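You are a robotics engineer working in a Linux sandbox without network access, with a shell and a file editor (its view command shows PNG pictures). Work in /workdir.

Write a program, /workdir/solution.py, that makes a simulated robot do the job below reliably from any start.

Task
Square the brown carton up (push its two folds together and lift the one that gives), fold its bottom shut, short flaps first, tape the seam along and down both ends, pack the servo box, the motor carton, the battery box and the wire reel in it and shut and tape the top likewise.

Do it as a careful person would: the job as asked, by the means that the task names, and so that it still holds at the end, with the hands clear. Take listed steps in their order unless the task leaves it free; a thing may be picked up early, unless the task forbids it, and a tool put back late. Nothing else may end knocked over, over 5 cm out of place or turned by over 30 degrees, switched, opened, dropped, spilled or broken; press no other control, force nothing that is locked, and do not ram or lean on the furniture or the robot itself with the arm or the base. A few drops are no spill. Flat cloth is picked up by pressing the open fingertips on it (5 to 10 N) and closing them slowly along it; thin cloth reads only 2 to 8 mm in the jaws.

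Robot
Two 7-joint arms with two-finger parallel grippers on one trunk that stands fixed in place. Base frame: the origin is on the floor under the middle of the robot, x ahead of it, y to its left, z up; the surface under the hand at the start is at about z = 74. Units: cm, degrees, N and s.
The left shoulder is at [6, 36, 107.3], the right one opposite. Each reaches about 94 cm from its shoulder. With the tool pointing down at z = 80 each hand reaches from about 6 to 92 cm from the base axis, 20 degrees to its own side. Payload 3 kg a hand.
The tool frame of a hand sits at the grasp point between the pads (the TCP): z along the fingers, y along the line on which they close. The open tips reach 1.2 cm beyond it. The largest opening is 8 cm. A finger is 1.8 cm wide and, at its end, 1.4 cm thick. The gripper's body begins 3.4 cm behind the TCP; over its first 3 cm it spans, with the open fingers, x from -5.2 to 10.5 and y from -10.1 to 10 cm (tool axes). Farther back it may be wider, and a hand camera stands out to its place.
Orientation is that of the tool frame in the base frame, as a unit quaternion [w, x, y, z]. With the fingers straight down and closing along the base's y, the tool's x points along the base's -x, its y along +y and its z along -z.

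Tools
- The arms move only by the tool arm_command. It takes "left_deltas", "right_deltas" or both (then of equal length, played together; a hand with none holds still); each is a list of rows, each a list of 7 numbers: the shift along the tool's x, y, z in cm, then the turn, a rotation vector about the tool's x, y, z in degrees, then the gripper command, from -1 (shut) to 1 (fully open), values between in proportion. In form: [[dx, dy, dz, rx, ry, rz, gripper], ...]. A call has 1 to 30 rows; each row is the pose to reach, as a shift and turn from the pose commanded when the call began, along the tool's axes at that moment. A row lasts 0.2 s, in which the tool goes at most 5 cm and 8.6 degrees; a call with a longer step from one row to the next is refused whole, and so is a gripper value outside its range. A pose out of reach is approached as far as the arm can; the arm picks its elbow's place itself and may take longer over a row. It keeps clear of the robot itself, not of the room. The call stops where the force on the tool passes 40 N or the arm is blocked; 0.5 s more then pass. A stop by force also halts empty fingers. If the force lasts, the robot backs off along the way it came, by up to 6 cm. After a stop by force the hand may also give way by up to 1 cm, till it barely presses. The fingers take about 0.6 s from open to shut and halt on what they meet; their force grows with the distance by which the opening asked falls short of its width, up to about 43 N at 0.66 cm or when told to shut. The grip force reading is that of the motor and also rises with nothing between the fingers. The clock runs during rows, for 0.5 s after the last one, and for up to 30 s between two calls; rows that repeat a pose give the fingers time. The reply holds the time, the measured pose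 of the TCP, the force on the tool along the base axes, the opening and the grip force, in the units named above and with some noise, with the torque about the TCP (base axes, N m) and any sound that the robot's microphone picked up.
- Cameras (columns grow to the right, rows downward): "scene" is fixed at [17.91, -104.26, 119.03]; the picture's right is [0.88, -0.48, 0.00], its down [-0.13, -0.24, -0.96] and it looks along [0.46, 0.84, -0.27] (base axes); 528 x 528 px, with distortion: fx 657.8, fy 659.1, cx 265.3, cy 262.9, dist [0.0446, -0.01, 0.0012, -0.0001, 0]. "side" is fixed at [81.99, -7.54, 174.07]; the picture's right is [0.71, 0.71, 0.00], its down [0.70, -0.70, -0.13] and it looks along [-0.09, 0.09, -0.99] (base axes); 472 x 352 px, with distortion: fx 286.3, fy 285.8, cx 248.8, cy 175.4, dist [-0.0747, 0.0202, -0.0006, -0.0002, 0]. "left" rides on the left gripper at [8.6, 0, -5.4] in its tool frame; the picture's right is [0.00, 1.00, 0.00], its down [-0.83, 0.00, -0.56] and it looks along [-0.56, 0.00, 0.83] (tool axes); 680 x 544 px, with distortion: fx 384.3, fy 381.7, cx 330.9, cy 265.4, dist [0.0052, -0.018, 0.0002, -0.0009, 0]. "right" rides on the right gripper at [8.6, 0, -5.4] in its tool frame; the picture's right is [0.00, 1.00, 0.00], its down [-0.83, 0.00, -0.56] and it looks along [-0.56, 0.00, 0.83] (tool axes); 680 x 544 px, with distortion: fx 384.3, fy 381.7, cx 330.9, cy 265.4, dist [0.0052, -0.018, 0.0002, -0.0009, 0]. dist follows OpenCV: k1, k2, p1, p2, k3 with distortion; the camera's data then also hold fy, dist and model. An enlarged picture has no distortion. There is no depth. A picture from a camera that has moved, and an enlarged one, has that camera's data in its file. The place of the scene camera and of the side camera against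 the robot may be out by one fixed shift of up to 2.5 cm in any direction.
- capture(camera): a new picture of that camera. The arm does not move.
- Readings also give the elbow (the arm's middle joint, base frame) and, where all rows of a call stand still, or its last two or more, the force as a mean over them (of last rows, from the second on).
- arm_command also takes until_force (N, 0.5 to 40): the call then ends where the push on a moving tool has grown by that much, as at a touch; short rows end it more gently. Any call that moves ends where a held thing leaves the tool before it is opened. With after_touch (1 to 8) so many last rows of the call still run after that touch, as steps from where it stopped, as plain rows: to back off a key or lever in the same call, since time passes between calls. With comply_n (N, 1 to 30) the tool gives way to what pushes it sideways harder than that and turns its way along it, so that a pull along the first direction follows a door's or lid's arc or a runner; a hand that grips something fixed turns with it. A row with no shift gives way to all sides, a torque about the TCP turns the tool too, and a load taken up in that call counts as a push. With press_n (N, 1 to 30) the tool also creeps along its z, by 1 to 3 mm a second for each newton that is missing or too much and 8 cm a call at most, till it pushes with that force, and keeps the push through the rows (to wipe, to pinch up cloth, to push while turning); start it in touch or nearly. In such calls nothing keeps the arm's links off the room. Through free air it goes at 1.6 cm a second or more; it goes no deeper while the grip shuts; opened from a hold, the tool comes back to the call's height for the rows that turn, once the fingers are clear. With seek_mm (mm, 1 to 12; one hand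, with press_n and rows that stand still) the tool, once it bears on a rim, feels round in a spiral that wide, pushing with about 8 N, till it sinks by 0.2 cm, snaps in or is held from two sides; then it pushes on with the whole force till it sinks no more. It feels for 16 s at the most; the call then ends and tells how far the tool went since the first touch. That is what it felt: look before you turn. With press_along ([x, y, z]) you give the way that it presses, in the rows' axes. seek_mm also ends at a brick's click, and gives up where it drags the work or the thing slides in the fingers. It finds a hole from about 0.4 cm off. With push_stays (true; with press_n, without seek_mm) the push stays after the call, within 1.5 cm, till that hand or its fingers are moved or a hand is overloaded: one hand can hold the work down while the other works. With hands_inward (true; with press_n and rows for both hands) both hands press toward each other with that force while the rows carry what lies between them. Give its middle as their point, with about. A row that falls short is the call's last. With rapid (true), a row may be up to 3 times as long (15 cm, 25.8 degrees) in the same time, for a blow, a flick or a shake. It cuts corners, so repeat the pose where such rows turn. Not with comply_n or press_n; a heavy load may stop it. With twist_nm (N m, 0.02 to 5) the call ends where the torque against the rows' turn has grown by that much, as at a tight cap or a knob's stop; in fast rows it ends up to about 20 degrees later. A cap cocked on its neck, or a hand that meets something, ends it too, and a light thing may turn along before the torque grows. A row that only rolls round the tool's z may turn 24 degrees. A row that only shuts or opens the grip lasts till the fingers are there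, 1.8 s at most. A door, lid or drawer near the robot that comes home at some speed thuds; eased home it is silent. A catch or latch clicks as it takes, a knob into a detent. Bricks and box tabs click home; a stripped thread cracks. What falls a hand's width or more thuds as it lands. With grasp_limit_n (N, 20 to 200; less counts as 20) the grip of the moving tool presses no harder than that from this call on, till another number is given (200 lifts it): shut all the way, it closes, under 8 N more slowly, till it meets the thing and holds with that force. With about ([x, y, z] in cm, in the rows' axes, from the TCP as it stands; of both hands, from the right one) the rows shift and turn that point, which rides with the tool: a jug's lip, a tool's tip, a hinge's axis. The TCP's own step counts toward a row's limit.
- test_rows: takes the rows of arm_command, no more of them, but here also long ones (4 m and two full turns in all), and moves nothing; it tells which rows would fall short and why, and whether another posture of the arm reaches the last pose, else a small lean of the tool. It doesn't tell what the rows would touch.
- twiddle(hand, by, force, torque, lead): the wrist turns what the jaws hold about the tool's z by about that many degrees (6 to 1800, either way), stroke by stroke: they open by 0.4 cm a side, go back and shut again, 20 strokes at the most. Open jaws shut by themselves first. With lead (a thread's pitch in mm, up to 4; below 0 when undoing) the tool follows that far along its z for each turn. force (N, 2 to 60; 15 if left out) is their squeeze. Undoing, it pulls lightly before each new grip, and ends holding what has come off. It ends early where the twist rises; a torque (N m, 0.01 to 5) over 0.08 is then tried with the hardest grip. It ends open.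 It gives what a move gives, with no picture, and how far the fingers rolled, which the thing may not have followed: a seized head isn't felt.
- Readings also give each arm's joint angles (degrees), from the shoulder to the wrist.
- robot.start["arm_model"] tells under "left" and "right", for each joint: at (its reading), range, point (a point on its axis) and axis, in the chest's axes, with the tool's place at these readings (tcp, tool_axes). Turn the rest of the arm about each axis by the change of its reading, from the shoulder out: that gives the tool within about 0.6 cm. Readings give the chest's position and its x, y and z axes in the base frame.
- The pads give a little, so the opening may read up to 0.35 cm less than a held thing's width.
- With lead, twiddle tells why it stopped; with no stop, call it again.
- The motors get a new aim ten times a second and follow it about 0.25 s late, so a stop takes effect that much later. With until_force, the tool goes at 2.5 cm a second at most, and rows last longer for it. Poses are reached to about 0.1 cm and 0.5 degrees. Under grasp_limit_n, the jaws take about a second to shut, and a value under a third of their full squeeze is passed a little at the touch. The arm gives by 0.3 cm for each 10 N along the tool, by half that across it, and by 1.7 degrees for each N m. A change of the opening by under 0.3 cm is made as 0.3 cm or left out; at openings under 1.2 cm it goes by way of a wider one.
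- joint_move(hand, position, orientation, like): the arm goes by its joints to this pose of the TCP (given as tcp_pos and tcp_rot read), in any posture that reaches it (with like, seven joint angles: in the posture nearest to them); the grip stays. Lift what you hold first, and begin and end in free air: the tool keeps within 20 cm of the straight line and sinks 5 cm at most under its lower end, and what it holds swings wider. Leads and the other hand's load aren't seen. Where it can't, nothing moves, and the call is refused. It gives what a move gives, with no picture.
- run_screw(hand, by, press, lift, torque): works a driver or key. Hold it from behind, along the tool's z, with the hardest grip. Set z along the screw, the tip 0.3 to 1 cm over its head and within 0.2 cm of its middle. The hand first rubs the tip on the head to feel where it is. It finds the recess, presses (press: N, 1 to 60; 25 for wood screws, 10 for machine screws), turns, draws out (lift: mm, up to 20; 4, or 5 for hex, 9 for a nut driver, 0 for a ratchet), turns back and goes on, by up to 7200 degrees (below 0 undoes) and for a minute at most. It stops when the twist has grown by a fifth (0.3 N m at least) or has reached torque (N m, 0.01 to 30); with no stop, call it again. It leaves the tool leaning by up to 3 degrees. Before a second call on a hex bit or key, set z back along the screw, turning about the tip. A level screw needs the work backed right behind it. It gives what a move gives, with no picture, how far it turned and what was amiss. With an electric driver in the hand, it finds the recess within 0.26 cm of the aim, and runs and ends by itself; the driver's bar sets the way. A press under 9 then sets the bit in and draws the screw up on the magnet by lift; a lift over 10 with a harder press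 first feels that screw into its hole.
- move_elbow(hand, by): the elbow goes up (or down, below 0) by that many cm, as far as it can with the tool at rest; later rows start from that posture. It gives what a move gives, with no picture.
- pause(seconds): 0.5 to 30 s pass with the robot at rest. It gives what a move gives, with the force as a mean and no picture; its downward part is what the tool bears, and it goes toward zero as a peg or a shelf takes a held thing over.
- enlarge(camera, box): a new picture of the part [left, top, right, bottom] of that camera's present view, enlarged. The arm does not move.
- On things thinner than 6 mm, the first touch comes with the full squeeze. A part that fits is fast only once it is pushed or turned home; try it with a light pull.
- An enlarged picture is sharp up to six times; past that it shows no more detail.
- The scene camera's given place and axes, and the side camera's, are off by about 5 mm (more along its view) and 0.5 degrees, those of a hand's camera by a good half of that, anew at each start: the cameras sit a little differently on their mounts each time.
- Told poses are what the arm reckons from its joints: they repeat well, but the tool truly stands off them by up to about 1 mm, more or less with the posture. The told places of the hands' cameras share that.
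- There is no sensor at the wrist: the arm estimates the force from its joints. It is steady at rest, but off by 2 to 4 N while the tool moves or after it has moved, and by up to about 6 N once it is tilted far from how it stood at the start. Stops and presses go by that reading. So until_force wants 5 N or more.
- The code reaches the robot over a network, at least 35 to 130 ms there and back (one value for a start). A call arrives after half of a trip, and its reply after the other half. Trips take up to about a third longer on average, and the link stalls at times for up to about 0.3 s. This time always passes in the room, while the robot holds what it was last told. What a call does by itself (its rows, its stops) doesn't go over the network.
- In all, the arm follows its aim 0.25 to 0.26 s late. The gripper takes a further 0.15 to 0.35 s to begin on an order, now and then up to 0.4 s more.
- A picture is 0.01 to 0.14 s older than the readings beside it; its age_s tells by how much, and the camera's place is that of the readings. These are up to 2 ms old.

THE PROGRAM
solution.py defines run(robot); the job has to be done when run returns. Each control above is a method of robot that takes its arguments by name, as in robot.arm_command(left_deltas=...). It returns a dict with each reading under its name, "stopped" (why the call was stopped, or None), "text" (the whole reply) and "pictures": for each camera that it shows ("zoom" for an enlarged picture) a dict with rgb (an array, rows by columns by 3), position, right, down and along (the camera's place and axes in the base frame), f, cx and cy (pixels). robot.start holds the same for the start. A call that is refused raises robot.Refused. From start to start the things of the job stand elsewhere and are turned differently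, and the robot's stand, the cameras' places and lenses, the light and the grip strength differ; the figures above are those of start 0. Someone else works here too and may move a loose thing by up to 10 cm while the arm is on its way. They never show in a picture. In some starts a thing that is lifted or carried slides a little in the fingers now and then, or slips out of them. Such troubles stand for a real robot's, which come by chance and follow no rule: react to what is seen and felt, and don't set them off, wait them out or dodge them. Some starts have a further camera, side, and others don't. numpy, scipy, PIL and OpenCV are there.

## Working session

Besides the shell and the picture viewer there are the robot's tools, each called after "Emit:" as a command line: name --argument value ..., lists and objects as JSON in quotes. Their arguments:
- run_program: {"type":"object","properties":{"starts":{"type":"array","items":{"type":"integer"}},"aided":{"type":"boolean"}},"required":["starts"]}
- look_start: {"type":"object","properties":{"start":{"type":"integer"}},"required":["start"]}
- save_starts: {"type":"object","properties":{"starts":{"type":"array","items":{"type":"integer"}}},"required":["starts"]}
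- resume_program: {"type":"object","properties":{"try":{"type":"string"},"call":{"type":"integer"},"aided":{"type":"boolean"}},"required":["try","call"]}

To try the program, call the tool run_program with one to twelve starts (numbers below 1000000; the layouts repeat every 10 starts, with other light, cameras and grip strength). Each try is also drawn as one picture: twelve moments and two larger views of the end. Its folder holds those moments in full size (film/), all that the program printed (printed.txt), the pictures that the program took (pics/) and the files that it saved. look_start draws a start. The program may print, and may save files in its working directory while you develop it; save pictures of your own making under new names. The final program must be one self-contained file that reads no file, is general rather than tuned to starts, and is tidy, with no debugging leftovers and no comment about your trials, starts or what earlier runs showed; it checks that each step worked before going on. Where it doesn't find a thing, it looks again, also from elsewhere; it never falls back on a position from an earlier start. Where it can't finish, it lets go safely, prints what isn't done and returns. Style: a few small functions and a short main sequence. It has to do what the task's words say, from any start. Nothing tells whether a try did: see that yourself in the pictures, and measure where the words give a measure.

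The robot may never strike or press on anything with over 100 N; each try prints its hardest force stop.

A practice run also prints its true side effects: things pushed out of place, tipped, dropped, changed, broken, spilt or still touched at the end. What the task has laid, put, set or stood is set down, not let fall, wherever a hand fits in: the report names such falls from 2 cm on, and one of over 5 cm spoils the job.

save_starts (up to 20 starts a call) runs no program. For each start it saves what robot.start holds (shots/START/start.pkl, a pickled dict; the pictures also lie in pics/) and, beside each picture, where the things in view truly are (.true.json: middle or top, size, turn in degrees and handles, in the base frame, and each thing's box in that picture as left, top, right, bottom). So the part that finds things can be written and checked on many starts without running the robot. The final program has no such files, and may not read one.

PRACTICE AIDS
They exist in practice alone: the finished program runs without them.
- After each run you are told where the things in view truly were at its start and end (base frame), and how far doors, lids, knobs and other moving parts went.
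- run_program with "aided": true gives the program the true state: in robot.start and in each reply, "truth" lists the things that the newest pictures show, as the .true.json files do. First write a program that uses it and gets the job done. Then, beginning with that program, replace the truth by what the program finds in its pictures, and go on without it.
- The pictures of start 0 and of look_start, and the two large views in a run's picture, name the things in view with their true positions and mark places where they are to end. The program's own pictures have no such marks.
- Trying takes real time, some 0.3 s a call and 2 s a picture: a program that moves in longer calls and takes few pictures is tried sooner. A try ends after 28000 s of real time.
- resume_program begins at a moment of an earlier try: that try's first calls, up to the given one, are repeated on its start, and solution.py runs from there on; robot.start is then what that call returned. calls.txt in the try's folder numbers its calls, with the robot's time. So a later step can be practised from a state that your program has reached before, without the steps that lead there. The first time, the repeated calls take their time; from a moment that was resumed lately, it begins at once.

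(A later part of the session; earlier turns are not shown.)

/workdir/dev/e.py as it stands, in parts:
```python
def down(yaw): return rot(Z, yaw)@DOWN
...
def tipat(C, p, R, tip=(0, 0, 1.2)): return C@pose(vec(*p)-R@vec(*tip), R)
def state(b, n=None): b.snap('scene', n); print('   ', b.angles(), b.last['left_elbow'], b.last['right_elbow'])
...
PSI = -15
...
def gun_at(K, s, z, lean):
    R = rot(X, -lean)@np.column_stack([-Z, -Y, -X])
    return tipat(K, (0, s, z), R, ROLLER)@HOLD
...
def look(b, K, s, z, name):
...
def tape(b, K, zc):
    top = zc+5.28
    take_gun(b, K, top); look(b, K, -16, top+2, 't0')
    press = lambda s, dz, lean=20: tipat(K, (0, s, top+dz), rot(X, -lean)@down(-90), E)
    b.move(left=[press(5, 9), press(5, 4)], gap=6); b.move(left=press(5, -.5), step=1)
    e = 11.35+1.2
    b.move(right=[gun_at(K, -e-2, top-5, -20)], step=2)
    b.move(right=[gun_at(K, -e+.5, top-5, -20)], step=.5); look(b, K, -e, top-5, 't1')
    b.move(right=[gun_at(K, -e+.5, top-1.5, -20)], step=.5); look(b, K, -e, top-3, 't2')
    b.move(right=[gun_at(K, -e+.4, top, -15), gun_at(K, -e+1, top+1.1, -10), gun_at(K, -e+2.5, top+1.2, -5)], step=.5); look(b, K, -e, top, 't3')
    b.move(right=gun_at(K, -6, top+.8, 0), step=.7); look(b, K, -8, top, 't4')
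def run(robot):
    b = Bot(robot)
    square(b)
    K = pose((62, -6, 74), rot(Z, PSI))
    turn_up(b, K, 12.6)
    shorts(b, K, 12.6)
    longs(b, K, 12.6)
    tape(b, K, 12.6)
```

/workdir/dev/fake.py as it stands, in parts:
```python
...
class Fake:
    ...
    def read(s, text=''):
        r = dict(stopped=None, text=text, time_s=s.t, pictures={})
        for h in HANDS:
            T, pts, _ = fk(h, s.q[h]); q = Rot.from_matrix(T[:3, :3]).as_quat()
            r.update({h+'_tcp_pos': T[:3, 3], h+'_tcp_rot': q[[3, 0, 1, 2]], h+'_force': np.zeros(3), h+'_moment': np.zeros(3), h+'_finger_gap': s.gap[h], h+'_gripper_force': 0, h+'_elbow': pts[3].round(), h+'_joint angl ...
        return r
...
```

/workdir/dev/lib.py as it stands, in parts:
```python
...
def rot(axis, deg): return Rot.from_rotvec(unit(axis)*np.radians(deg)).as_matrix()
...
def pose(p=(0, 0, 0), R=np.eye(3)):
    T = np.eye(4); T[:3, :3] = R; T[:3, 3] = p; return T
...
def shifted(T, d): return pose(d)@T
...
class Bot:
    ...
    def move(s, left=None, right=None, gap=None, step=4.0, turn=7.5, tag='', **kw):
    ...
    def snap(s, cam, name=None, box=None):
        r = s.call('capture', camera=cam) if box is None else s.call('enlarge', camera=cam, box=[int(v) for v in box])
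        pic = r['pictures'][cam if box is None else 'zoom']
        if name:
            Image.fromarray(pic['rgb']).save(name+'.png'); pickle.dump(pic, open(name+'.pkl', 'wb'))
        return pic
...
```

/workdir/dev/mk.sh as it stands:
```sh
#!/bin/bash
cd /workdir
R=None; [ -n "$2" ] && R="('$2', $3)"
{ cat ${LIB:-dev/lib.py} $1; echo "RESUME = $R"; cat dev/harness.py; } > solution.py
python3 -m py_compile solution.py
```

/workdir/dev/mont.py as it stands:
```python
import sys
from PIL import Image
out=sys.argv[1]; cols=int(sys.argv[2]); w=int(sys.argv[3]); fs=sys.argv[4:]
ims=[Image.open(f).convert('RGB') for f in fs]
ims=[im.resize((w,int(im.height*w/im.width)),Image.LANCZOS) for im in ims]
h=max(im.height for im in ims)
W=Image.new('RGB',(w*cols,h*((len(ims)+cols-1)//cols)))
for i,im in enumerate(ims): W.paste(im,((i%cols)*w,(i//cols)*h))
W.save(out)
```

```bash
cd /workdir && dev/mk.sh dev/e.py
```

```text
(no output)
```

Emit:
run_program --starts '[7]' --aided true

```text
start 7: the program ran to its end; ended at 139 s after 73 calls; force stops 0; side effects: sp carton back bottom is still touched; sp carton front bottom is still touched; sp gun is still touched; picture: runs/020_start7/film.png
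truly, at the start (base frame, cm): brown carton middle [71.0, 0.5, 74.2], turned -90.0 degrees; servo box middle [66.9, 36.7, 76.1], turned 76.0 degrees; brown carton inside top [66.5, 0.5, 81.8], turned -90.0 degrees; motor carton middle [69.9, 45.0, 75.9], turned 158.0 degrees; battery box middle [77.1, 33.4, 76.0], turned 67.0 degrees; wire reel middle [80.1, 41.9, 76.0], turned 72.0 degrees; brown carton back bottom flap middle [62.1, -14.5, 75.1], turned to 0.0 degrees (shut 90.0, open 0.0); brown carton front bottom flap middle [62.1, 0.5, 74.2], turned to 0.0 degrees (shut 90.0, open 0.0); brown carton left bottom flap middle [62.5, 4.0, 74.8], turned to 0.0 degrees (shut 90.0, open 0.0); brown carton right bottom flap middle [62.5, -18.0, 74.4], turned to -0.0 degrees (shut 90.0, open 0.0); brown carton back wall middle [71.0, -14.5, 75.1], turned to 178.0 degrees (shut 90.0, open 0.0); brown carton left wall middle [71.0, 4.0, 74.8], turned to 2.0 degrees (shut 90.0, open 0.0); brown carton right wall middle [71.0, -18.1, 74.4], turned to 2.0 degrees (shut 90.0, open 0.0); spares tray middle [73.5, 39.2, 74.6], turned 72.0 degrees; brown carton back top flap middle [79.9, -14.5, 75.1], turned to 0.0 degrees (shut 90.0, open 0.0); brown carton front top flap middle [79.9, 0.5, 74.2], turned to 0.0 degrees (shut 90.0, open 0.0)
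truly, at the end (base frame, cm): brown carton middle [55.0, -3.4, 86.6], turned -105.0 degrees; servo box middle [66.9, 36.7, 76.1], turned 76.0 degrees; brown carton inside top [62.4, -5.4, 91.1], turned -105.0 degrees; motor carton middle [69.9, 45.0, 75.9], turned 158.0 degrees; battery box middle [77.1, 33.4, 76.0], turned 67.0 degrees; wire reel middle [80.1, 41.9, 76.0], turned 72.0 degrees; brown carton left bottom flap middle [64.3, 1.6, 91.3], turned to 90.3 degrees (shut 90.0, open 0.0); brown carton front bottom flap middle [58.7, -4.4, 91.7], turned to 90.4 degrees (shut 90.0, open 0.0); brown carton back bottom flap middle [66.1, -6.6, 91.7], turned to 90.3 degrees (shut 90.0, open 0.0); red tape gun middle [59.1, -17.5, 107.0], turned 71.0 degrees; brown carton left wall middle [65.3, 5.3, 86.6], turned to 89.4 degrees (shut 90.0, open 0.0); brown carton back wall middle [69.8, -7.6, 86.6], turned to 90.6 degrees (shut 90.0, open 0.0); brown carton right bottom flap middle [60.5, -12.6, 91.3], turned to 90.7 degrees (shut 90.0, open 0.0); brown carton right wall middle [59.5, -16.3, 86.6], turned to 89.4 degrees (shut 90.0, open 0.0); brown carton left top flap middle [65.3, 5.3, 78.1], turned to 0.0 degrees (shut 90.0, open 0.0); brown carton front top flap middle [55.1, -3.5, 77.8], turned to 1.7 degrees (shut 90.0, open 0.0)
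truly, parts that move: brown carton back bottom flap turns from 90 (shut) to 0 (open) degrees: 0 at the start, -2 to 90.3 on the way, 90.3 at the end; brown carton front bottom flap turns from 90 (shut) to 0 (open) degrees: 0 at the start, 0 to 90.4 on the way, 90.4 at the end; brown carton left bottom flap turns from 90 (shut) to 0 (open) degrees: 0 at the start, 0 to 143.2 on the way, 90.3 at the end; brown carton right bottom flap turns from 90 (shut) to 0 (open) degrees: -0 at the start, -0 to 153 on the way, 90.7 at the end; brown carton back wall turns from 90 (shut) to 0 (open) degrees: 178 at the start, 45 to 178 on the way, 90.6 at the end; brown carton left wall turns from 90 (shut) to 0 (open) degrees: 2 at the start, 2 to 135 on the way, 89.4 at the end; brown carton right wall turns from 90 (shut) to 0 (open) degrees: 2 at the start, 2 to 135 on the way, 89.4 at the end; brown carton back top flap turns from 90 (shut) to 0 (open) degrees: 0 at the start, 0 to 1.4 on the way, 1.4 at the end
[71.9 -8.6 104.6] F[1 0 1] g5.0
    bbf=53 btf=1 bw=91 fbf=53 ftf=1 lbf=88 ltf=0 lw=89 rbf=91 rtf=0 rw=89 body [55.0, -3.4, 86.6] yaw -105.0 tilt 90 [13.9, 29.58, 138.31] [34.1, -35.31, 123.9]
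#44  L[57.2 16 106.8] F[-1 -1 1] g5.0 R[66.8 -27.9 106.7] F[1 1 1] g5.0
#45  R[62 -36 118] F[1 0 -1] g6.0
[[1 -0.01 0 71.74]
 [0.01 1 0 -38.96]
 [0 0 1 76.9]
 [0 0 0 1]]
#47  R[68.2 -40.8 82.9] F[2 0 0] g6.0
#48  R[68.2 -40.8 76.9] F[1 1 1] g6.0
#49  R[68.2 -40.9 76.9] F[1 1 1] g2.2
#50  R[66.2 -40.8 88.9] F[1 0 -4] g2.2
#51  R[57 -24.5 112.6] F[2 -1 1] g2.2
    bbf=53 btf=1 bw=91 fbf=53 ftf=1 lbf=88 ltf=0 lw=89 rbf=91 rtf=0 rw=89 body [55.0, -3.4, 86.6] yaw -105.0 tilt 90 [9.4, 34.4, 139.7] [0.3, -22.39, 136.4]
      M [0.08 0.26 0.11] F [2.15 -0.67 1.4] [-39.1, -32.0, 57.5, 146.5, -130.4, 34.6, -14.3]
      gun lean -1 roller [0.11 -15.6 20.74]
#55  L[63.2 -1.6 97.4] F[-1 0 1] g6.0
#56  L[63.3 -1.6 93.4] F[-1 1 11] g5.9 off 0.6,0
#57  R[55.9 -28.8 102.5] F[1 -2 3] g2.2
#58  R[56.6 -26.4 102.4] F[2 -2 -1] g2.2
    bbf=90 btf=1 bw=91 fbf=90 ftf=1 lbf=90 ltf=0 lw=89 rbf=91 rtf=0 rw=89 body [55.1, -3.4, 86.6] yaw -105.0 tilt 90 [26.99, 26.5, 130.4] [9.01, -28.61, 139.0]
      M [-0.24 -0.01 0.35] F [2.11 -1.71 -1.1] [-42.4, -11.2, 65.1, 153.2, -136.2, 59.3, 6.3]
      gun lean -20 roller [0.07 -11.99 12.68]
#62  R[56.5 -26.4 106] F[2 -3 -1] g2.2
    bbf=90 btf=1 bw=91 fbf=90 ftf=1 lbf=90 ltf=0 lw=89 rbf=91 rtf=0 rw=89 body [55.1, -3.4, 86.6] yaw -105.0 tilt 90 [26.99, 26.5, 130.4] [5.01, -26.11, 138.41]
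      M [-0.19 0.22 -0.01] F [2.42 -2.46 -0.6] [-38.5, -20.2, 59.8, 152.0, -134.7, 49.7, 7.3]
      gun lean -20 roller [-0.05 -11.83 16.25]
#66  R[58.2 -20.3 110.6] F[3 -2 7] g2.2 heard: rip
    bbf=90 btf=1 bw=91 fbf=90 ftf=2 lbf=90 ltf=0 lw=89 rbf=91 rtf=0 rw=89 body [55.0, -3.4, 86.6] yaw -105.0 tilt 90 [26.99, 26.5, 130.4] [3.5, -24.2, 137.67]
      M [0.38 0.16 0.25] F [3.52 -1.54 7.2] [-39.8, -23.7, 64.4, 143.9, -124.2, 43.0, -15.4]
      gun lean -6 roller [0.08 -9.64 19.05]
#70  R[59.4 -16 110.9] F[1 -4 15] g2.2 off 1.2,2 right hand out of reach, approached as far as the arm can: row 7 (row 7: the arm would meet the other arm; short by 0.4 cm and 0.0 degrees) heard: rip
    bbf=90 btf=1 bw=91 fbf=90 ftf=2 lbf=90 ltf=0 lw=89 rbf=91 rtf=0 rw=89 body [55.0, -3.4, 86.6] yaw -105.0 tilt 90 [26.99, 26.5, 130.4] [5.81, -24.61, 137.9]
      M [0.51 0.3 0.24] F [1.7 -3.27 15.4] [-44.8, -19.2, 73.7, 139.0, -118.2, 47.6, -25.4]
      gun lean -3 roller [0.18 -6.12 19.12]
```

```bash
cd /workdir/runs/020_start7 && python3 ../../dev/mont.py ../../tmp/m.png 3 520 t0.png t1.png t2.png t3.png t4.png film/11*.png; grep -n "#3[0-9]\|#4[0-3]" printed.txt | cut -c1-200
```

```text
29:#30  R[69.4 -8 104] F[2 2 0] g4.0
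31:#32  L[66.7 11.6 96.9] F[-1 -2 1] g8.0 R[57.2 -23.6 96.8] F[0 0 -1] g8.0
32:#33  L[65.4 6.5 88.6] F[-2 -4 3] g8.0 R[58.7 -18.6 88.7] F[2 4 4] g8.0
34:#36  L[65.4 6.5 104.2] F[0 0 -1] g8.0 R[58.7 -18.4 104.2] F[2 1 0] g8.0
36:#38  L[52.2 -3.4 97.6] F[0 -2 1] g5.0 R[71.8 -8.6 97.6] F[0 0 1] g5.0
37:#39  L[58.9 -5.2 93.4] F[-1 1 10] g5.0 off 0.5,0 R[65 -6.8 93.3] F[3 -1 6] g5.0 off 0.3,0
39:#42  L[52.1 -3.3 104.7] F[0 0 -1] g5.0 R[71.9 -8.6 104.6] F[1 0 1] g5.0
```

View /workdir/tmp/m.png

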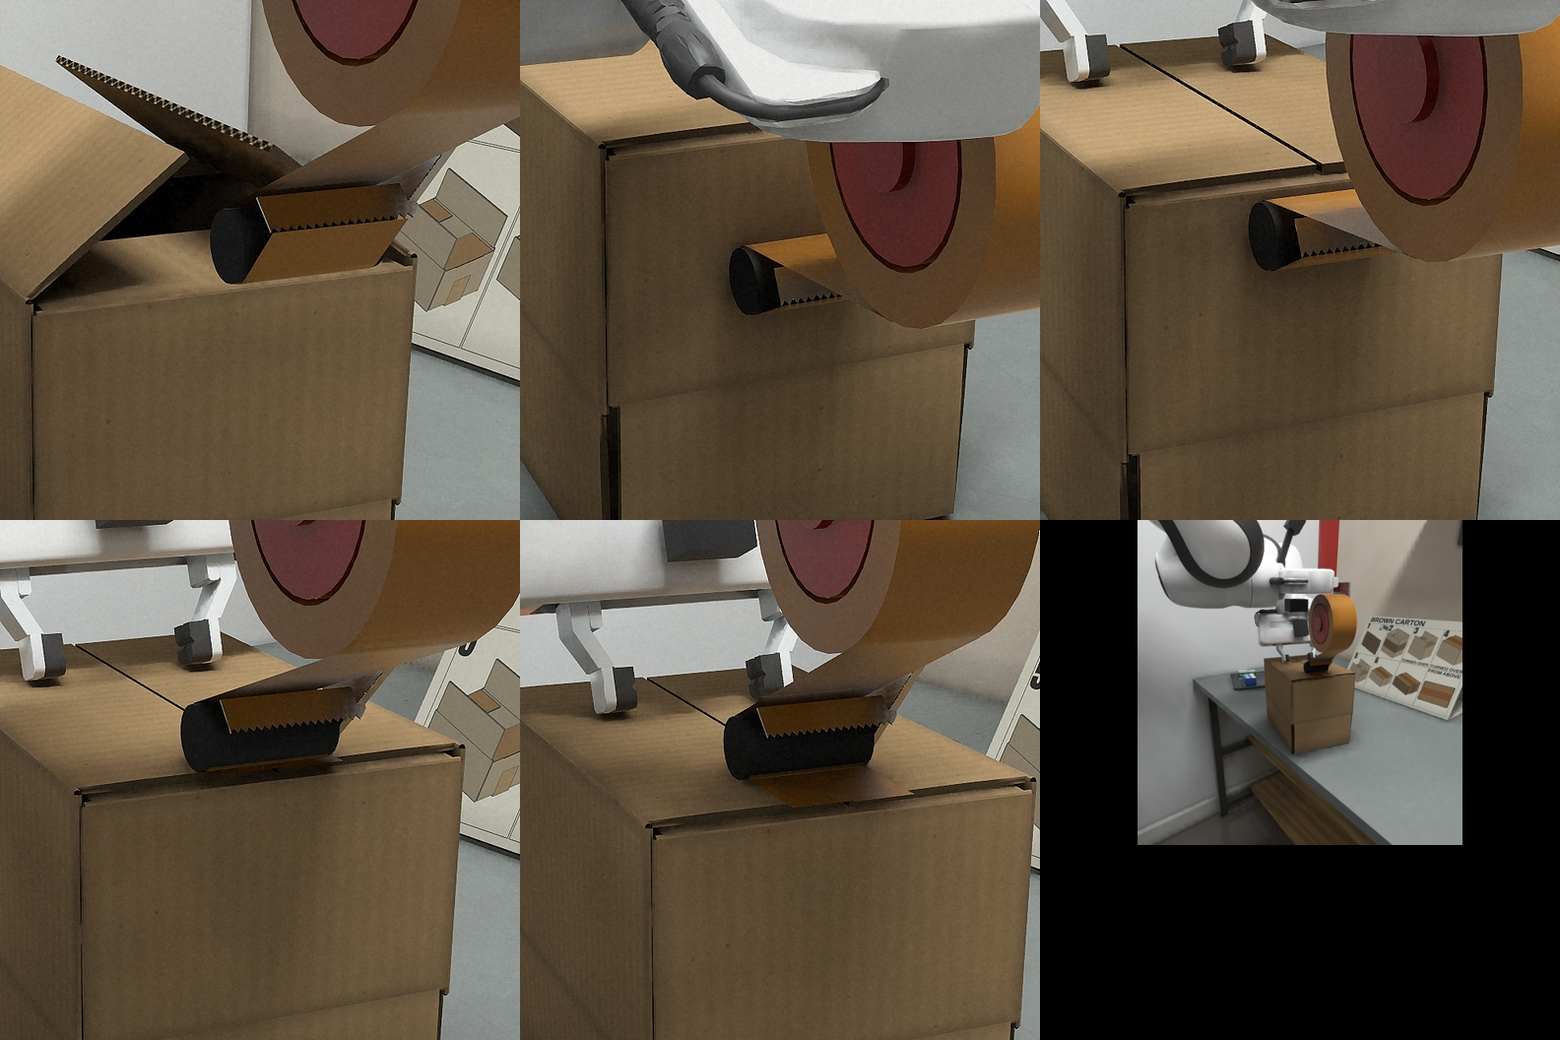

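```bash
cd /workdir && python3 - <<'E'
s=open('dev/e.py').read()
a=s.index("    b.move(right=[gun_at(K, -e+.5, top-5, -20)]"); z=s.index("def run(robot)")
s=s[:a]+'''    K = shifted(K, (.4, .55, 0))
    b.move(right=[gun_at(K, -e+.9, top-5, -20)], step=.5); look(b, K, -e, top-5, 't1')
    b.move(right=[gun_at(K, -e+.9, top-1.5, -20)], step=.5); look(b, K, -e, top-3, 't2')
    b.move(right=[gun_at(K, -e+.6, top, -20), gun_at(K, -e+1, top+1.1, -20), gun_at(K, -e+2.5, top+1.1, -20), gun_at(K, -7, top+.7, -20)], step=.5); look(b, K, -e, top, 't3')
    b.move(left=[press(5, 6), pose((55, 30, 115), down(-90))]); state(b)
    b.move(right=gun_at(K, 2, top+.7, 10), step=1); look(b, K, 0, top, 't4')
    b.move(right=gun_at(K, 10.5, top+.7, 40), step=1); look(b, K, 8, top, 't5')
    b.move(right=[gun_at(K, 11.8, top+.6, 50), gun_at(K, 12.3, top-.5, 60), gun_at(K, 12.1, top-1.5, 60)], step=.5); look(b, K, 11, top, 't6')
    b.move(right=[gun_at(K, 12., top-5, 60)], step=.5); look(b, K, 11, top, 't7')
    b.move(left=[pose((62, 45, 112), rot(Z, PSI)@rot(X, -25)@down(-90))]); b.snap('left', 't7L')
'''+s[z:]
open('dev/e.py','w').write(s)
E
dev/mk.sh dev/e.py 020_start7 57
```

```text
(no output)
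```

Emit:
resume_program --try "020_start7" --call 57 --aided true

```text
start 7: the program ran to its end; ended at 159 s after 32 calls; force stops 0; side effects: sp gun is still touched; picture: runs/021_start7/film.png
truly, at the start (base frame, cm): brown carton middle [71.0, 0.5, 74.2], turned -90.0 degrees; servo box middle [66.9, 36.7, 76.1], turned 76.0 degrees; brown carton inside top [66.5, 0.5, 81.8], turned -90.0 degrees; motor carton middle [69.9, 45.0, 75.9], turned 158.0 degrees; battery box middle [77.1, 33.4, 76.0], turned 67.0 degrees; wire reel middle [80.1, 41.9, 76.0], turned 72.0 degrees; brown carton back bottom flap middle [62.1, -14.5, 75.1], turned to 0.0 degrees (shut 90.0, open 0.0); brown carton front bottom flap middle [62.1, 0.5, 74.2], turned to 0.0 degrees (shut 90.0, open 0.0); brown carton left bottom flap middle [62.5, 4.0, 74.8], turned to 0.0 degrees (shut 90.0, open 0.0); brown carton right bottom flap middle [62.5, -18.0, 74.4], turned to -0.0 degrees (shut 90.0, open 0.0); brown carton back wall middle [71.0, -14.5, 75.1], turned to 178.0 degrees (shut 90.0, open 0.0); brown carton left wall middle [71.0, 4.0, 74.8], turned to 2.0 degrees (shut 90.0, open 0.0); brown carton right wall middle [71.0, -18.1, 74.4], turned to 2.0 degrees (shut 90.0, open 0.0); spares tray middle [73.5, 39.2, 74.6], turned 72.0 degrees; brown carton back top flap middle [79.9, -14.5, 75.1], turned to 0.0 degrees (shut 90.0, open 0.0); brown carton front top flap middle [79.9, 0.5, 74.2], turned to 0.0 degrees (shut 90.0, open 0.0)
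truly, at the end (base frame, cm): brown carton middle [54.7, -4.7, 86.6], turned -105.0 degrees; servo box middle [66.9, 36.7, 76.1], turned 76.0 degrees; brown carton inside top [62.1, -6.6, 91.1], turned -105.0 degrees; motor carton middle [69.9, 45.0, 75.9], turned 158.0 degrees; battery box middle [77.1, 33.4, 76.0], turned 67.0 degrees; wire reel middle [80.1, 41.9, 76.0], turned 72.0 degrees; red tape gun middle [68.0, 15.5, 98.2], turned -105.0 degrees; brown carton left wall middle [65.0, 4.2, 86.6], turned to 89.8 degrees (shut 90.0, open 0.0); brown carton left bottom flap middle [64.0, 0.5, 91.3], turned to 90.2 degrees (shut 90.0, open 0.0); brown carton left top flap middle [65.0, 4.2, 78.2], turned to -0.0 degrees (shut 90.0, open 0.0); brown carton front bottom flap middle [58.4, -5.7, 91.7], turned to 90.3 degrees (shut 90.0, open 0.0); brown carton back bottom flap middle [65.9, -7.7, 91.7], turned to 90.3 degrees (shut 90.0, open 0.0); brown carton back wall middle [69.6, -8.6, 86.6], turned to 90.2 degrees (shut 90.0, open 0.0); spares tray middle [73.5, 39.2, 74.6], turned 72.0 degrees; brown carton front top flap middle [54.8, -4.7, 77.8], turned to 1.5 degrees (shut 90.0, open 0.0); brown carton back top flap middle [69.5, -8.6, 77.8], turned to 1.0 degrees (shut 90.0, open 0.0)
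truly, parts that move: brown carton back bottom flap turns from 90 (shut) to 0 (open) degrees: 0 at the start, -2 to 90.4 on the way, 90.3 at the end; brown carton front bottom flap turns from 90 (shut) to 0 (open) degrees: 0 at the start, 0 to 90.4 on the way, 90.3 at the end; brown carton left bottom flap turns from 90 (shut) to 0 (open) degrees: 0 at the start, 0 to 143.2 on the way, 90.2 at the end; brown carton right bottom flap turns from 90 (shut) to 0 (open) degrees: -0 at the start, -0 to 153 on the way, 90.7 at the end; brown carton back wall turns from 90 (shut) to 0 (open) degrees: 178 at the start, 45 to 178 on the way, 90.2 at the end; brown carton left wall turns from 90 (shut) to 0 (open) degrees: 2 at the start, 2 to 135 on the way, 89.8 at the end; brown carton right wall turns from 90 (shut) to 0 (open) degrees: 2 at the start, 2 to 135 on the way, 89.8 at the end; brown carton back top flap turns from 90 (shut) to 0 (open) degrees: 0 at the start, 0 to 1.4 on the way, 1 at the end
9.79, -29.29, 139.0]
      M [-1.08 0.14 0.22] F [4.35 -8.88 -0.1] [-42.9, -9.3, 66.1, 152.3, -135.6, 60.8, 3.1]
      gun lean -18 roller [0.06 -12.21 12.47]
#62  R[57 -25.7 105.9] F[1 -8 -1] g2.2 off 0.3,2 heard: rip
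    bbf=90 btf=1 bw=91 fbf=90 ftf=1 lbf=90 ltf=0 lw=89 rbf=91 rtf=0 rw=89 body [55.2, -3.3, 86.6] yaw -105.0 tilt 90 [27.0, 26.49, 130.4] [5.72, -26.52, 138.51]
      M [-1.06 0.17 -0.22] F [3.23 -7.42 -0.9] [-39.2, -18.5, 61.0, 150.9, -133.9, 50.8, 4.3]
      gun lean -18 roller [0.06 -12.38 15.74]
#66  R[58.3 -21.1 108.5] F[2 -3 14] g2.2 off 0.4,1 heard: rip, rip
    bbf=90 btf=1 bw=90 fbf=90 ftf=1 lbf=90 ltf=0 lw=90 rbf=91 rtf=0 rw=90 body [55.1, -3.3, 86.6] yaw -105.0 tilt 90 [27.11, 26.51, 130.39] [5.69, -26.29, 138.48]
      M [0.84 0.36 0.15] F [2.4 -2.77 14] [-38.6, -17.8, 64.1, 145.4, -126.7, 49.5, 0.4]
      gun lean -22 roller [0.14 -6.48 19.09]
#70  L[55 30.1 115] F[-1 -1 0] g6.0
    bbf=90 btf=1 bw=90 fbf=90 ftf=2 lbf=90 ltf=0 lw=90 rbf=91 rtf=0 rw=90 body [55.1, -3.2, 86.6] yaw -105.0 tilt 90 [7.39, 35.89, 139.91] [5.8, -26.31, 138.48]
#72  R[63 -3.6 111.2] F[3 -3 18] g2.2 off 0.6,1 heard: rip, rip, rip
    bbf=90 btf=1 bw=90 fbf=90 ftf=2 lbf=90 ltf=0 lw=90 rbf=91 rtf=0 rw=90 body [55.1, -3.2, 86.6] yaw -105.0 tilt 90 [7.49, 35.9, 139.9] [23.11, -34.32, 135.1]
      M [-0.2 -0.04 0.17] F [4.16 -2.4 18.1] [-21.0, 23.6, 68.8, 123.7, -125.3, 82.7, -60.6]
      gun lean 9 roller [0.09 2.47 19.04]
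#76  R[67.4 13.4 108.3] F[1 -1 6] g2.3 heard: rip, rip, rip
    bbf=90 btf=1 bw=90 fbf=90 ftf=2 lbf=90 ltf=0 lw=90 rbf=91 rtf=0 rw=90 body [55.1, -3.2, 86.6] yaw -105.0 tilt 90 [7.49, 35.9, 139.9] [30.99, -23.51, 124.2]
      M [-0.21 0.27 0.2] F [1.32 -0.68 5.7] [12.9, 49.2, 52.8, 89.4, -132.0, 90.8, -103.8]
      gun lean 43 roller [-0.06 9.82 18.96]
#80  R[69.1 19.6 102] F[3 -2 -1] g2.2
    bbf=90 btf=1 bw=90 fbf=90 ftf=2 lbf=90 ltf=0 lw=90 rbf=91 rtf=0 rw=90 body [54.7, -4.7, 86.6] yaw -105.0 tilt 90 [7.49, 35.9, 139.9] [30.99, -17.11, 116.5]
      M [0.38 0.25 0.29] F [3.53 -0.81 -0.6] [26.3, 63.0, 45.6, 69.0, -134.8, 88.5, -125.3]
      gun lean 60 roller [0.06 12.17 16.17]
#84  R[69 19.5 98.5] F[3 -1 1] g2.2
    bbf=90 btf=1 bw=90 fbf=90 ftf=2 lbf=90 ltf=0 lw=90 rbf=91 rtf=0 rw=90 body [54.7, -4.7, 86.6] yaw -105.0 tilt 90 [7.49, 35.9, 139.9] [31.01, -16.4, 114.9]
      M [0.31 0.26 0.21] F [3.45 -0.52 0.9] [27.8, 65.5, 43.4, 68.0, -135.3, 88.5, -122.9]
      gun lean 60 roller [-0.01 12.04 12.58]
#88  L[62 45.1 112] F[-2 0 0] g6.0
```

```bash
cd /workdir/runs/021_start7 && python3 ../../dev/mont.py ../../tmp/m.png 4 480 t1.png t2.png t3.png t4.png t5.png t6.png t7.png t7L.png
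```

```text
(no output)
```

View /workdir/tmp/m.png

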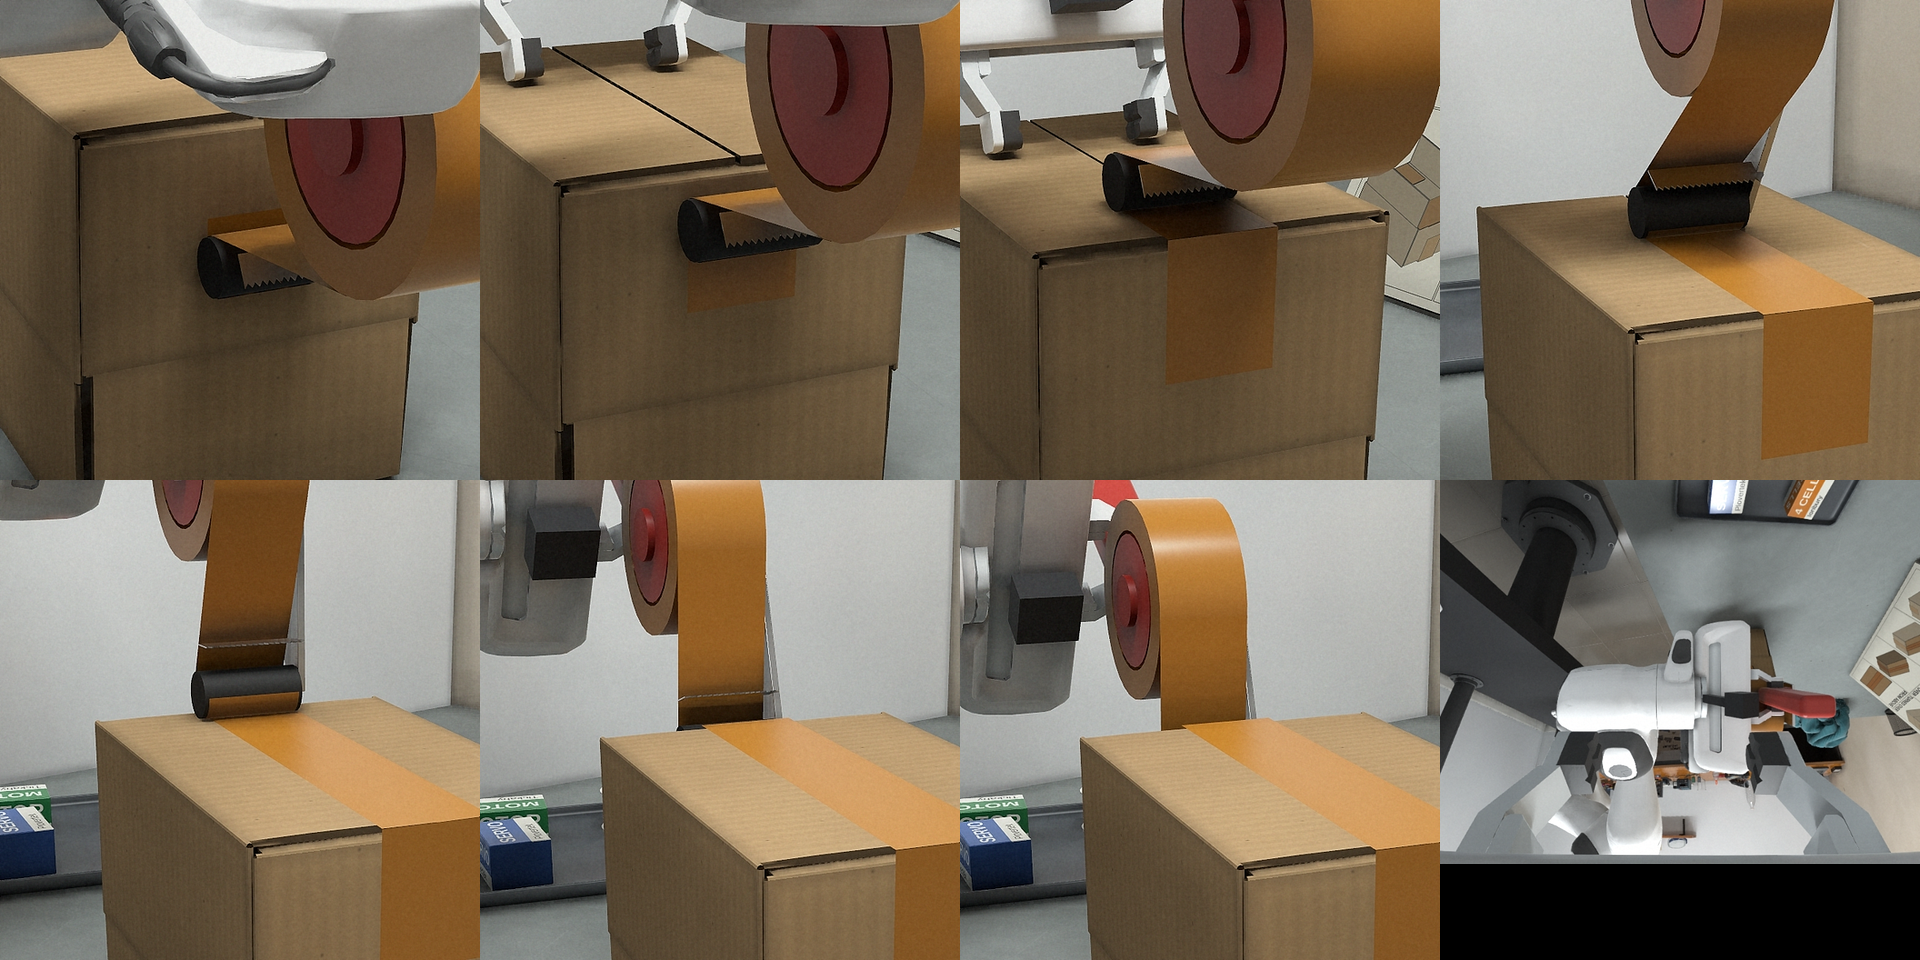

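```bash
cd /workdir && python3 - <<'E'
s=open('dev/e.py').read()
z=s.index("def run(robot)")
s=s[:z]+'''    b.move(right=[gun_at(K, 14, top-5, 60)], step=.5); look(b, K, 11, top, 'u0')
    b.move(right=[gun_at(K, 16, top+2, 40)], step=1); look(b, K, 11, top, 'u1')
    b.move(right=[gun_at(K, 18, top+2, 0)], step=1); look(b, K, 11, top, 'u2')
    b.move(right=[gun_at(K, 18, top+2, -30)], step=1); look(b, K, 11, top, 'u3')
    b.move(right=[gun_at(K, 18, top+2, -55)], step=1); look(b, K, 11, top, 'u4')
    b.move(right=[gun_at(K, 20, top+5, -55)], step=1); look(b, K, 11, top, 'u5')
'''+s[z:]
open('dev/e.py','w').write(s)
E
dev/mk.sh dev/e.py 021_start7 89
```

```text
(no output)
```

Emit:
resume_program --try "021_start7" --call 89 --aided true

```text
start 7: the program ran to its end; ended at 178 s after 24 calls; force stops 1, the hardest at 40 N; side effects: sp gun is still touched; picture: runs/022_start7/film.png
truly, at the start (base frame, cm): brown carton middle [71.0, 0.5, 74.2], turned -90.0 degrees; servo box middle [66.9, 36.7, 76.1], turned 76.0 degrees; brown carton inside top [66.5, 0.5, 81.8], turned -90.0 degrees; motor carton middle [69.9, 45.0, 75.9], turned 158.0 degrees; battery box middle [77.1, 33.4, 76.0], turned 67.0 degrees; wire reel middle [80.1, 41.9, 76.0], turned 72.0 degrees; brown carton back bottom flap middle [62.1, -14.5, 75.1], turned to 0.0 degrees (shut 90.0, open 0.0); brown carton front bottom flap middle [62.1, 0.5, 74.2], turned to 0.0 degrees (shut 90.0, open 0.0); brown carton left bottom flap middle [62.5, 4.0, 74.8], turned to 0.0 degrees (shut 90.0, open 0.0); brown carton right bottom flap middle [62.5, -18.0, 74.4], turned to -0.0 degrees (shut 90.0, open 0.0); brown carton back wall middle [71.0, -14.5, 75.1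], turned to 178.0 degrees (shut 90.0, open 0.0); brown carton left wall middle [71.0, 4.0, 74.8], turned to 2.0 degrees (shut 90.0, open 0.0); brown carton right wall middle [71.0, -18.1, 74.4], turned to 2.0 degrees (shut 90.0, open 0.0); spares tray middle [73.5, 39.2, 74.6], turned 72.0 degrees; brown carton back top flap middle [79.9, -14.5, 75.1], turned to 0.0 degrees (shut 90.0, open 0.0); brown carton front top flap middle [79.9, 0.5, 74.2], turned to 0.0 degrees (shut 90.0, open 0.0)
truly, at the end (base frame, cm): brown carton middle [54.9, -4.7, 86.6], turned -105.0 degrees; servo box middle [66.9, 36.7, 76.1], turned 76.0 degrees; brown carton inside top [62.3, -6.7, 91.1], turned -105.0 degrees; motor carton middle [69.9, 45.0, 75.9], turned 158.0 degrees; battery box middle [77.1, 33.4, 76.0], turned 67.0 degrees; wire reel middle [80.1, 41.9, 76.0], turned 72.0 degrees; red tape gun middle [63.8, 0.0, 101.0], turned 76.0 degrees; brown carton left bottom flap middle [64.2, 0.4, 91.3], turned to 90.2 degrees (shut 90.0, open 0.0); brown carton front bottom flap middle [58.6, -5.7, 91.7], turned to 90.3 degrees (shut 90.0, open 0.0); brown carton back bottom flap middle [66.1, -7.7, 91.7], turned to 90.3 degrees (shut 90.0, open 0.0); brown carton right bottom flap middle [60.5, -13.8, 91.3], turned to 90.6 degrees (shut 90.0, open 0.0); brown carton left wall middle [65.2, 4.1, 86.6], turned to 89.8 degrees (shut 90.0, open 0.0); brown carton back wall middle [69.8, -8.7, 86.6], turned to 90.2 degrees (shut 90.0, open 0.0); brown carton right wall middle [59.5, -17.5, 86.6], turned to 89.8 degrees (shut 90.0, open 0.0); brown carton left top flap middle [65.2, 4.1, 78.2], turned to -0.0 degrees (shut 90.0, open 0.0); brown carton front top flap middle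 [54.9, -4.7, 77.8], turned to -0.1 degrees (shut 90.0, open 0.0)
truly, parts that move: brown carton back bottom flap turns from 90 (shut) to 0 (open) degrees: 0 at the start, 0 to 90.4 on the way, 90.3 at the end; brown carton front bottom flap turns from 90 (shut) to 0 (open) degrees: 0 at the start, 0 to 90.4 on the way, 90.3 at the end; brown carton left bottom flap turns from 90 (shut) to 0 (open) degrees: 0 at the start, 0 to 90.2 on the way, 90.2 at the end; brown carton right bottom flap turns from 90 (shut) to 0 (open) degrees: -0 at the start, -0 to 90.7 on the way, 90.6 at the end; brown carton back wall turns from 90 (shut) to 0 (open) degrees: 178 at the start, 90.2 to 178 on the way, 90.2 at the end; brown carton left wall turns from 90 (shut) to 0 (open) degrees: 2 at the start, 2 to 89.8 on the way, 89.8 at the end; brown carton right wall turns from 90 (shut) to 0 (open) degrees: 2 at the start, 2 to 89.8 on the way, 89.8 at the end; brown carton back top flap turns from 90 (shut) to 0 (open) degrees: 0 at the start, 0 to 1.9 on the way, 1.9 at the end
#90  R[69.6 21.4 98.4] F[3 -2 0] g2.2
    bbf=90 btf=1 bw=90 fbf=90 ftf=2 lbf=90 ltf=0 lw=90 rbf=91 rtf=0 rw=90 body [54.7, -4.7, 86.6] yaw -105.0 tilt 90 [18.9, 38.7, 137.19] [30.09, -14.7, 112.68]
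      M [0.36 0.12 0.14] F [3.27 -1.4 -0.5] [31.5, 69.4, 42.6, 59.5, -135.7, 86.6, -125.6]
      gun lean 60 roller [-0.02 13.89 12.78]
#94  R[68.8 18.7 109.5] F[3 -2 0] g2.2
    bbf=90 btf=1 bw=90 fbf=90 ftf=2 lbf=90 ltf=0 lw=90 rbf=91 rtf=0 rw=90 body [54.7, -4.7, 86.6] yaw -105.0 tilt 90 [18.9, 38.7, 137.19] [30.71, -18.99, 120.2]
      M [0.32 0.23 0.22] F [3.34 -1.28 0.4] [22.3, 56.9, 50.6, 72.7, -133.8, 89.2, -109.9]
      gun lean 40 roller [-0.1 16.14 19.67]
#98  R[66.2 8.9 111.6] F[1 -2 -1] g2.2
    bbf=90 btf=1 bw=90 fbf=90 ftf=2 lbf=90 ltf=0 lw=90 rbf=91 rtf=0 rw=90 body [54.7, -4.7, 86.6] yaw -105.0 tilt 90 [18.9, 38.7, 137.19] [30.49, -28.31, 127.52]
      M [0.22 0.21 0.26] F [1.6 -1.33 -0.8] [1.0, 43.6, 61.8, 100.3, -132.0, 91.8, -63.6]
      gun lean -0 roller [0.04 18.08 19.86]
#102  R[64 0.7 107.6] F[2 -2 -1] g2.2
    bbf=90 btf=1 bw=90 fbf=90 ftf=2 lbf=90 ltf=0 lw=90 rbf=91 rtf=0 rw=90 body [54.7, -4.7, 86.6] yaw -105.0 tilt 90 [18.9, 38.7, 137.19] [29.89, -34.21, 129.5]
      M [0.17 0.13 0.31] F [2.33 -1.34 -0.6] [-14.5, 40.3, 68.9, 117.8, -134.1, 93.8, -26.1]
      gun lean -30 roller [-0.03 18.18 19.84]
#106  R[63.2 -3.4 103.6] F[3 -2 1] g2.2 off 2.3,1 heard: snap stopped in row 8 (right hand): the force on the tool passed its limit at 40 N (the readings are from after the stop); the commanded pose is now the measured one
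    bbf=90 btf=2 bw=90 fbf=90 ftf=2 lbf=90 ltf=0 lw=90 rbf=91 rtf=0 rw=90 body [54.9, -4.7, 86.6] yaw -105.0 tilt 90 [18.9, 38.7, 137.19] [31.21, -37.51, 128.01]
      M [0.01 0.2 0.31] F [2.95 -0.97 0.9] [-21.4, 44.5, 71.3, 125.4, -140.5, 98.0, 1.6]
      gun lean -55 roller [0.21 18.75 22.26]
#110  R[63.3 -1.9 104.5] F[2 -2 0] g2.2
    bbf=90 btf=2 bw=90 fbf=90 ftf=-0 lbf=90 ltf=0 lw=90 rbf=91 rtf=0 rw=90 body [54.9, -4.7, 86.6] yaw -105.0 tilt 90 [18.9, 38.7, 137.19] [31.4, -36.7, 127.79]
      M [-0.07 0.1 0.18] F [2.45 -1.41 0.5] [-19.5, 44.8, 71.4, 123.2, -139.4, 98.0, 0.5]
      gun lean -56 roller [-0.06 20.15 23.16]
```

```bash
cd /workdir/runs/022_start7 && python3 ../../dev/mont.py ../../tmp/m.png 3 480 u?.png; cut -c1-150 printed.txt | head -12
```

```text
#90  R[69.6 21.4 98.4] F[3 -2 0] g2.2
    bbf=90 btf=1 bw=90 fbf=90 ftf=2 lbf=90 ltf=0 lw=90 rbf=91 rtf=0 rw=90 body [54.7, -4.7, 86.6] yaw -105.0 tilt 90 [18.9, 38.7, 137.19] [30.09, -14.
      M [0.36 0.12 0.14] F [3.27 -1.4 -0.5] [31.5, 69.4, 42.6, 59.5, -135.7, 86.6, -125.6]
      gun lean 60 roller [-0.02 13.89 12.78]
#94  R[68.8 18.7 109.5] F[3 -2 0] g2.2
    bbf=90 btf=1 bw=90 fbf=90 ftf=2 lbf=90 ltf=0 lw=90 rbf=91 rtf=0 rw=90 body [54.7, -4.7, 86.6] yaw -105.0 tilt 90 [18.9, 38.7, 137.19] [30.71, -18.
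      M [0.32 0.23 0.22] F [3.34 -1.28 0.4] [22.3, 56.9, 50.6, 72.7, -133.8, 89.2, -109.9]
      gun lean 40 roller [-0.1 16.14 19.67]
#98  R[66.2 8.9 111.6] F[1 -2 -1] g2.2
    bbf=90 btf=1 bw=90 fbf=90 ftf=2 lbf=90 ltf=0 lw=90 rbf=91 rtf=0 rw=90 body [54.7, -4.7, 86.6] yaw -105.0 tilt 90 [18.9, 38.7, 137.19] [30.49, -28.
      M [0.22 0.21 0.26] F [1.6 -1.33 -0.8] [1.0, 43.6, 61.8, 100.3, -132.0, 91.8, -63.6]
      gun lean -0 roller [0.04 18.08 19.86]
```

View /workdir/tmp/m.png

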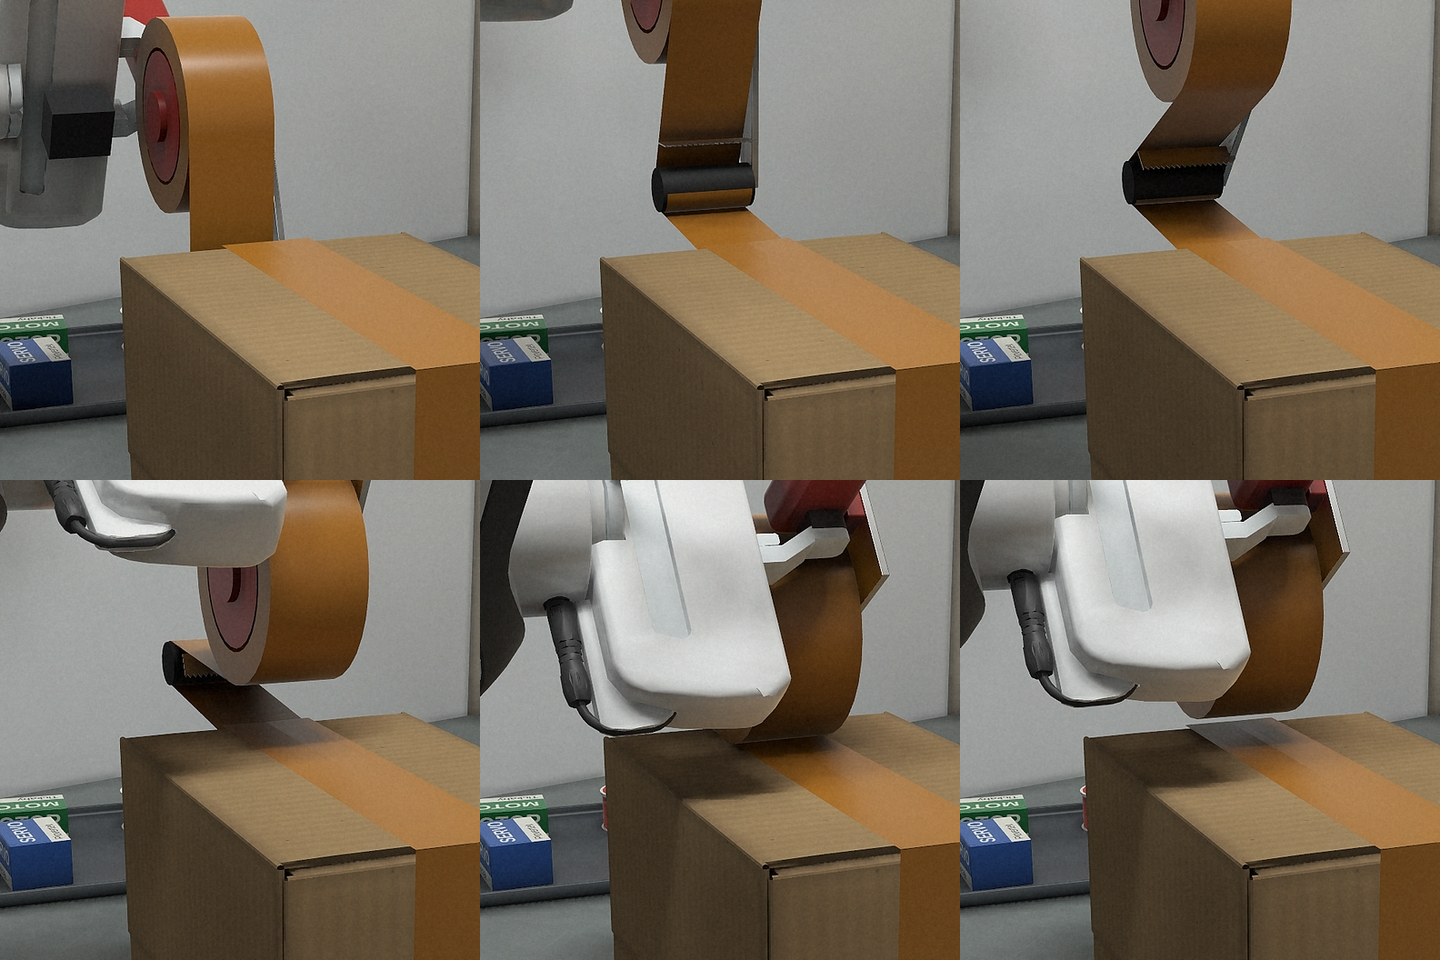

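```bash
cd /workdir && python3 - <<'E'
s=open('dev/e.py').read()
z=s.index("def run(robot)")
s=s[:z]+'''    b.move(right=[gun_at(K, 15, top+10, -30), gun_at(K, -16, top+6, 0)])
    K = shifted(K, (-.1, -1.25, 0))
    b.move(left=[tipat(K, (0, 24, top+2), rot(X, -10)@down(-90))]); b.snap('left', 'v0')
    b.move(left=[tipat(K, (-12, 20, top), down(-30))]); b.snap('left', 'v1')
    wipe = lambda s, z: tipat(K, (0, s, z), rot(X, -45)@down(-90), E)
    b.move(left=[wipe(17, top+3)], gap=1.5); b.snap('left', 'v2')
    b.move(left=[wipe(11.6, top+1), wipe(11.6, top-1)], step=1); b.snap('left', 'v3')
    b.move(left=[wipe(11.2, top-5)], step=1); b.snap('left', 'v4'); state(b)
    b.move(left=[wipe(16, top-5), tipat(K, (-12, 20, top), down(-30))], step=2); b.snap('left', 'v5')
'''+s[z:]
open('dev/e.py','w').write(s)
E
dev/mk.sh dev/e.py 022_start7 113
```

```text
(no output)
```

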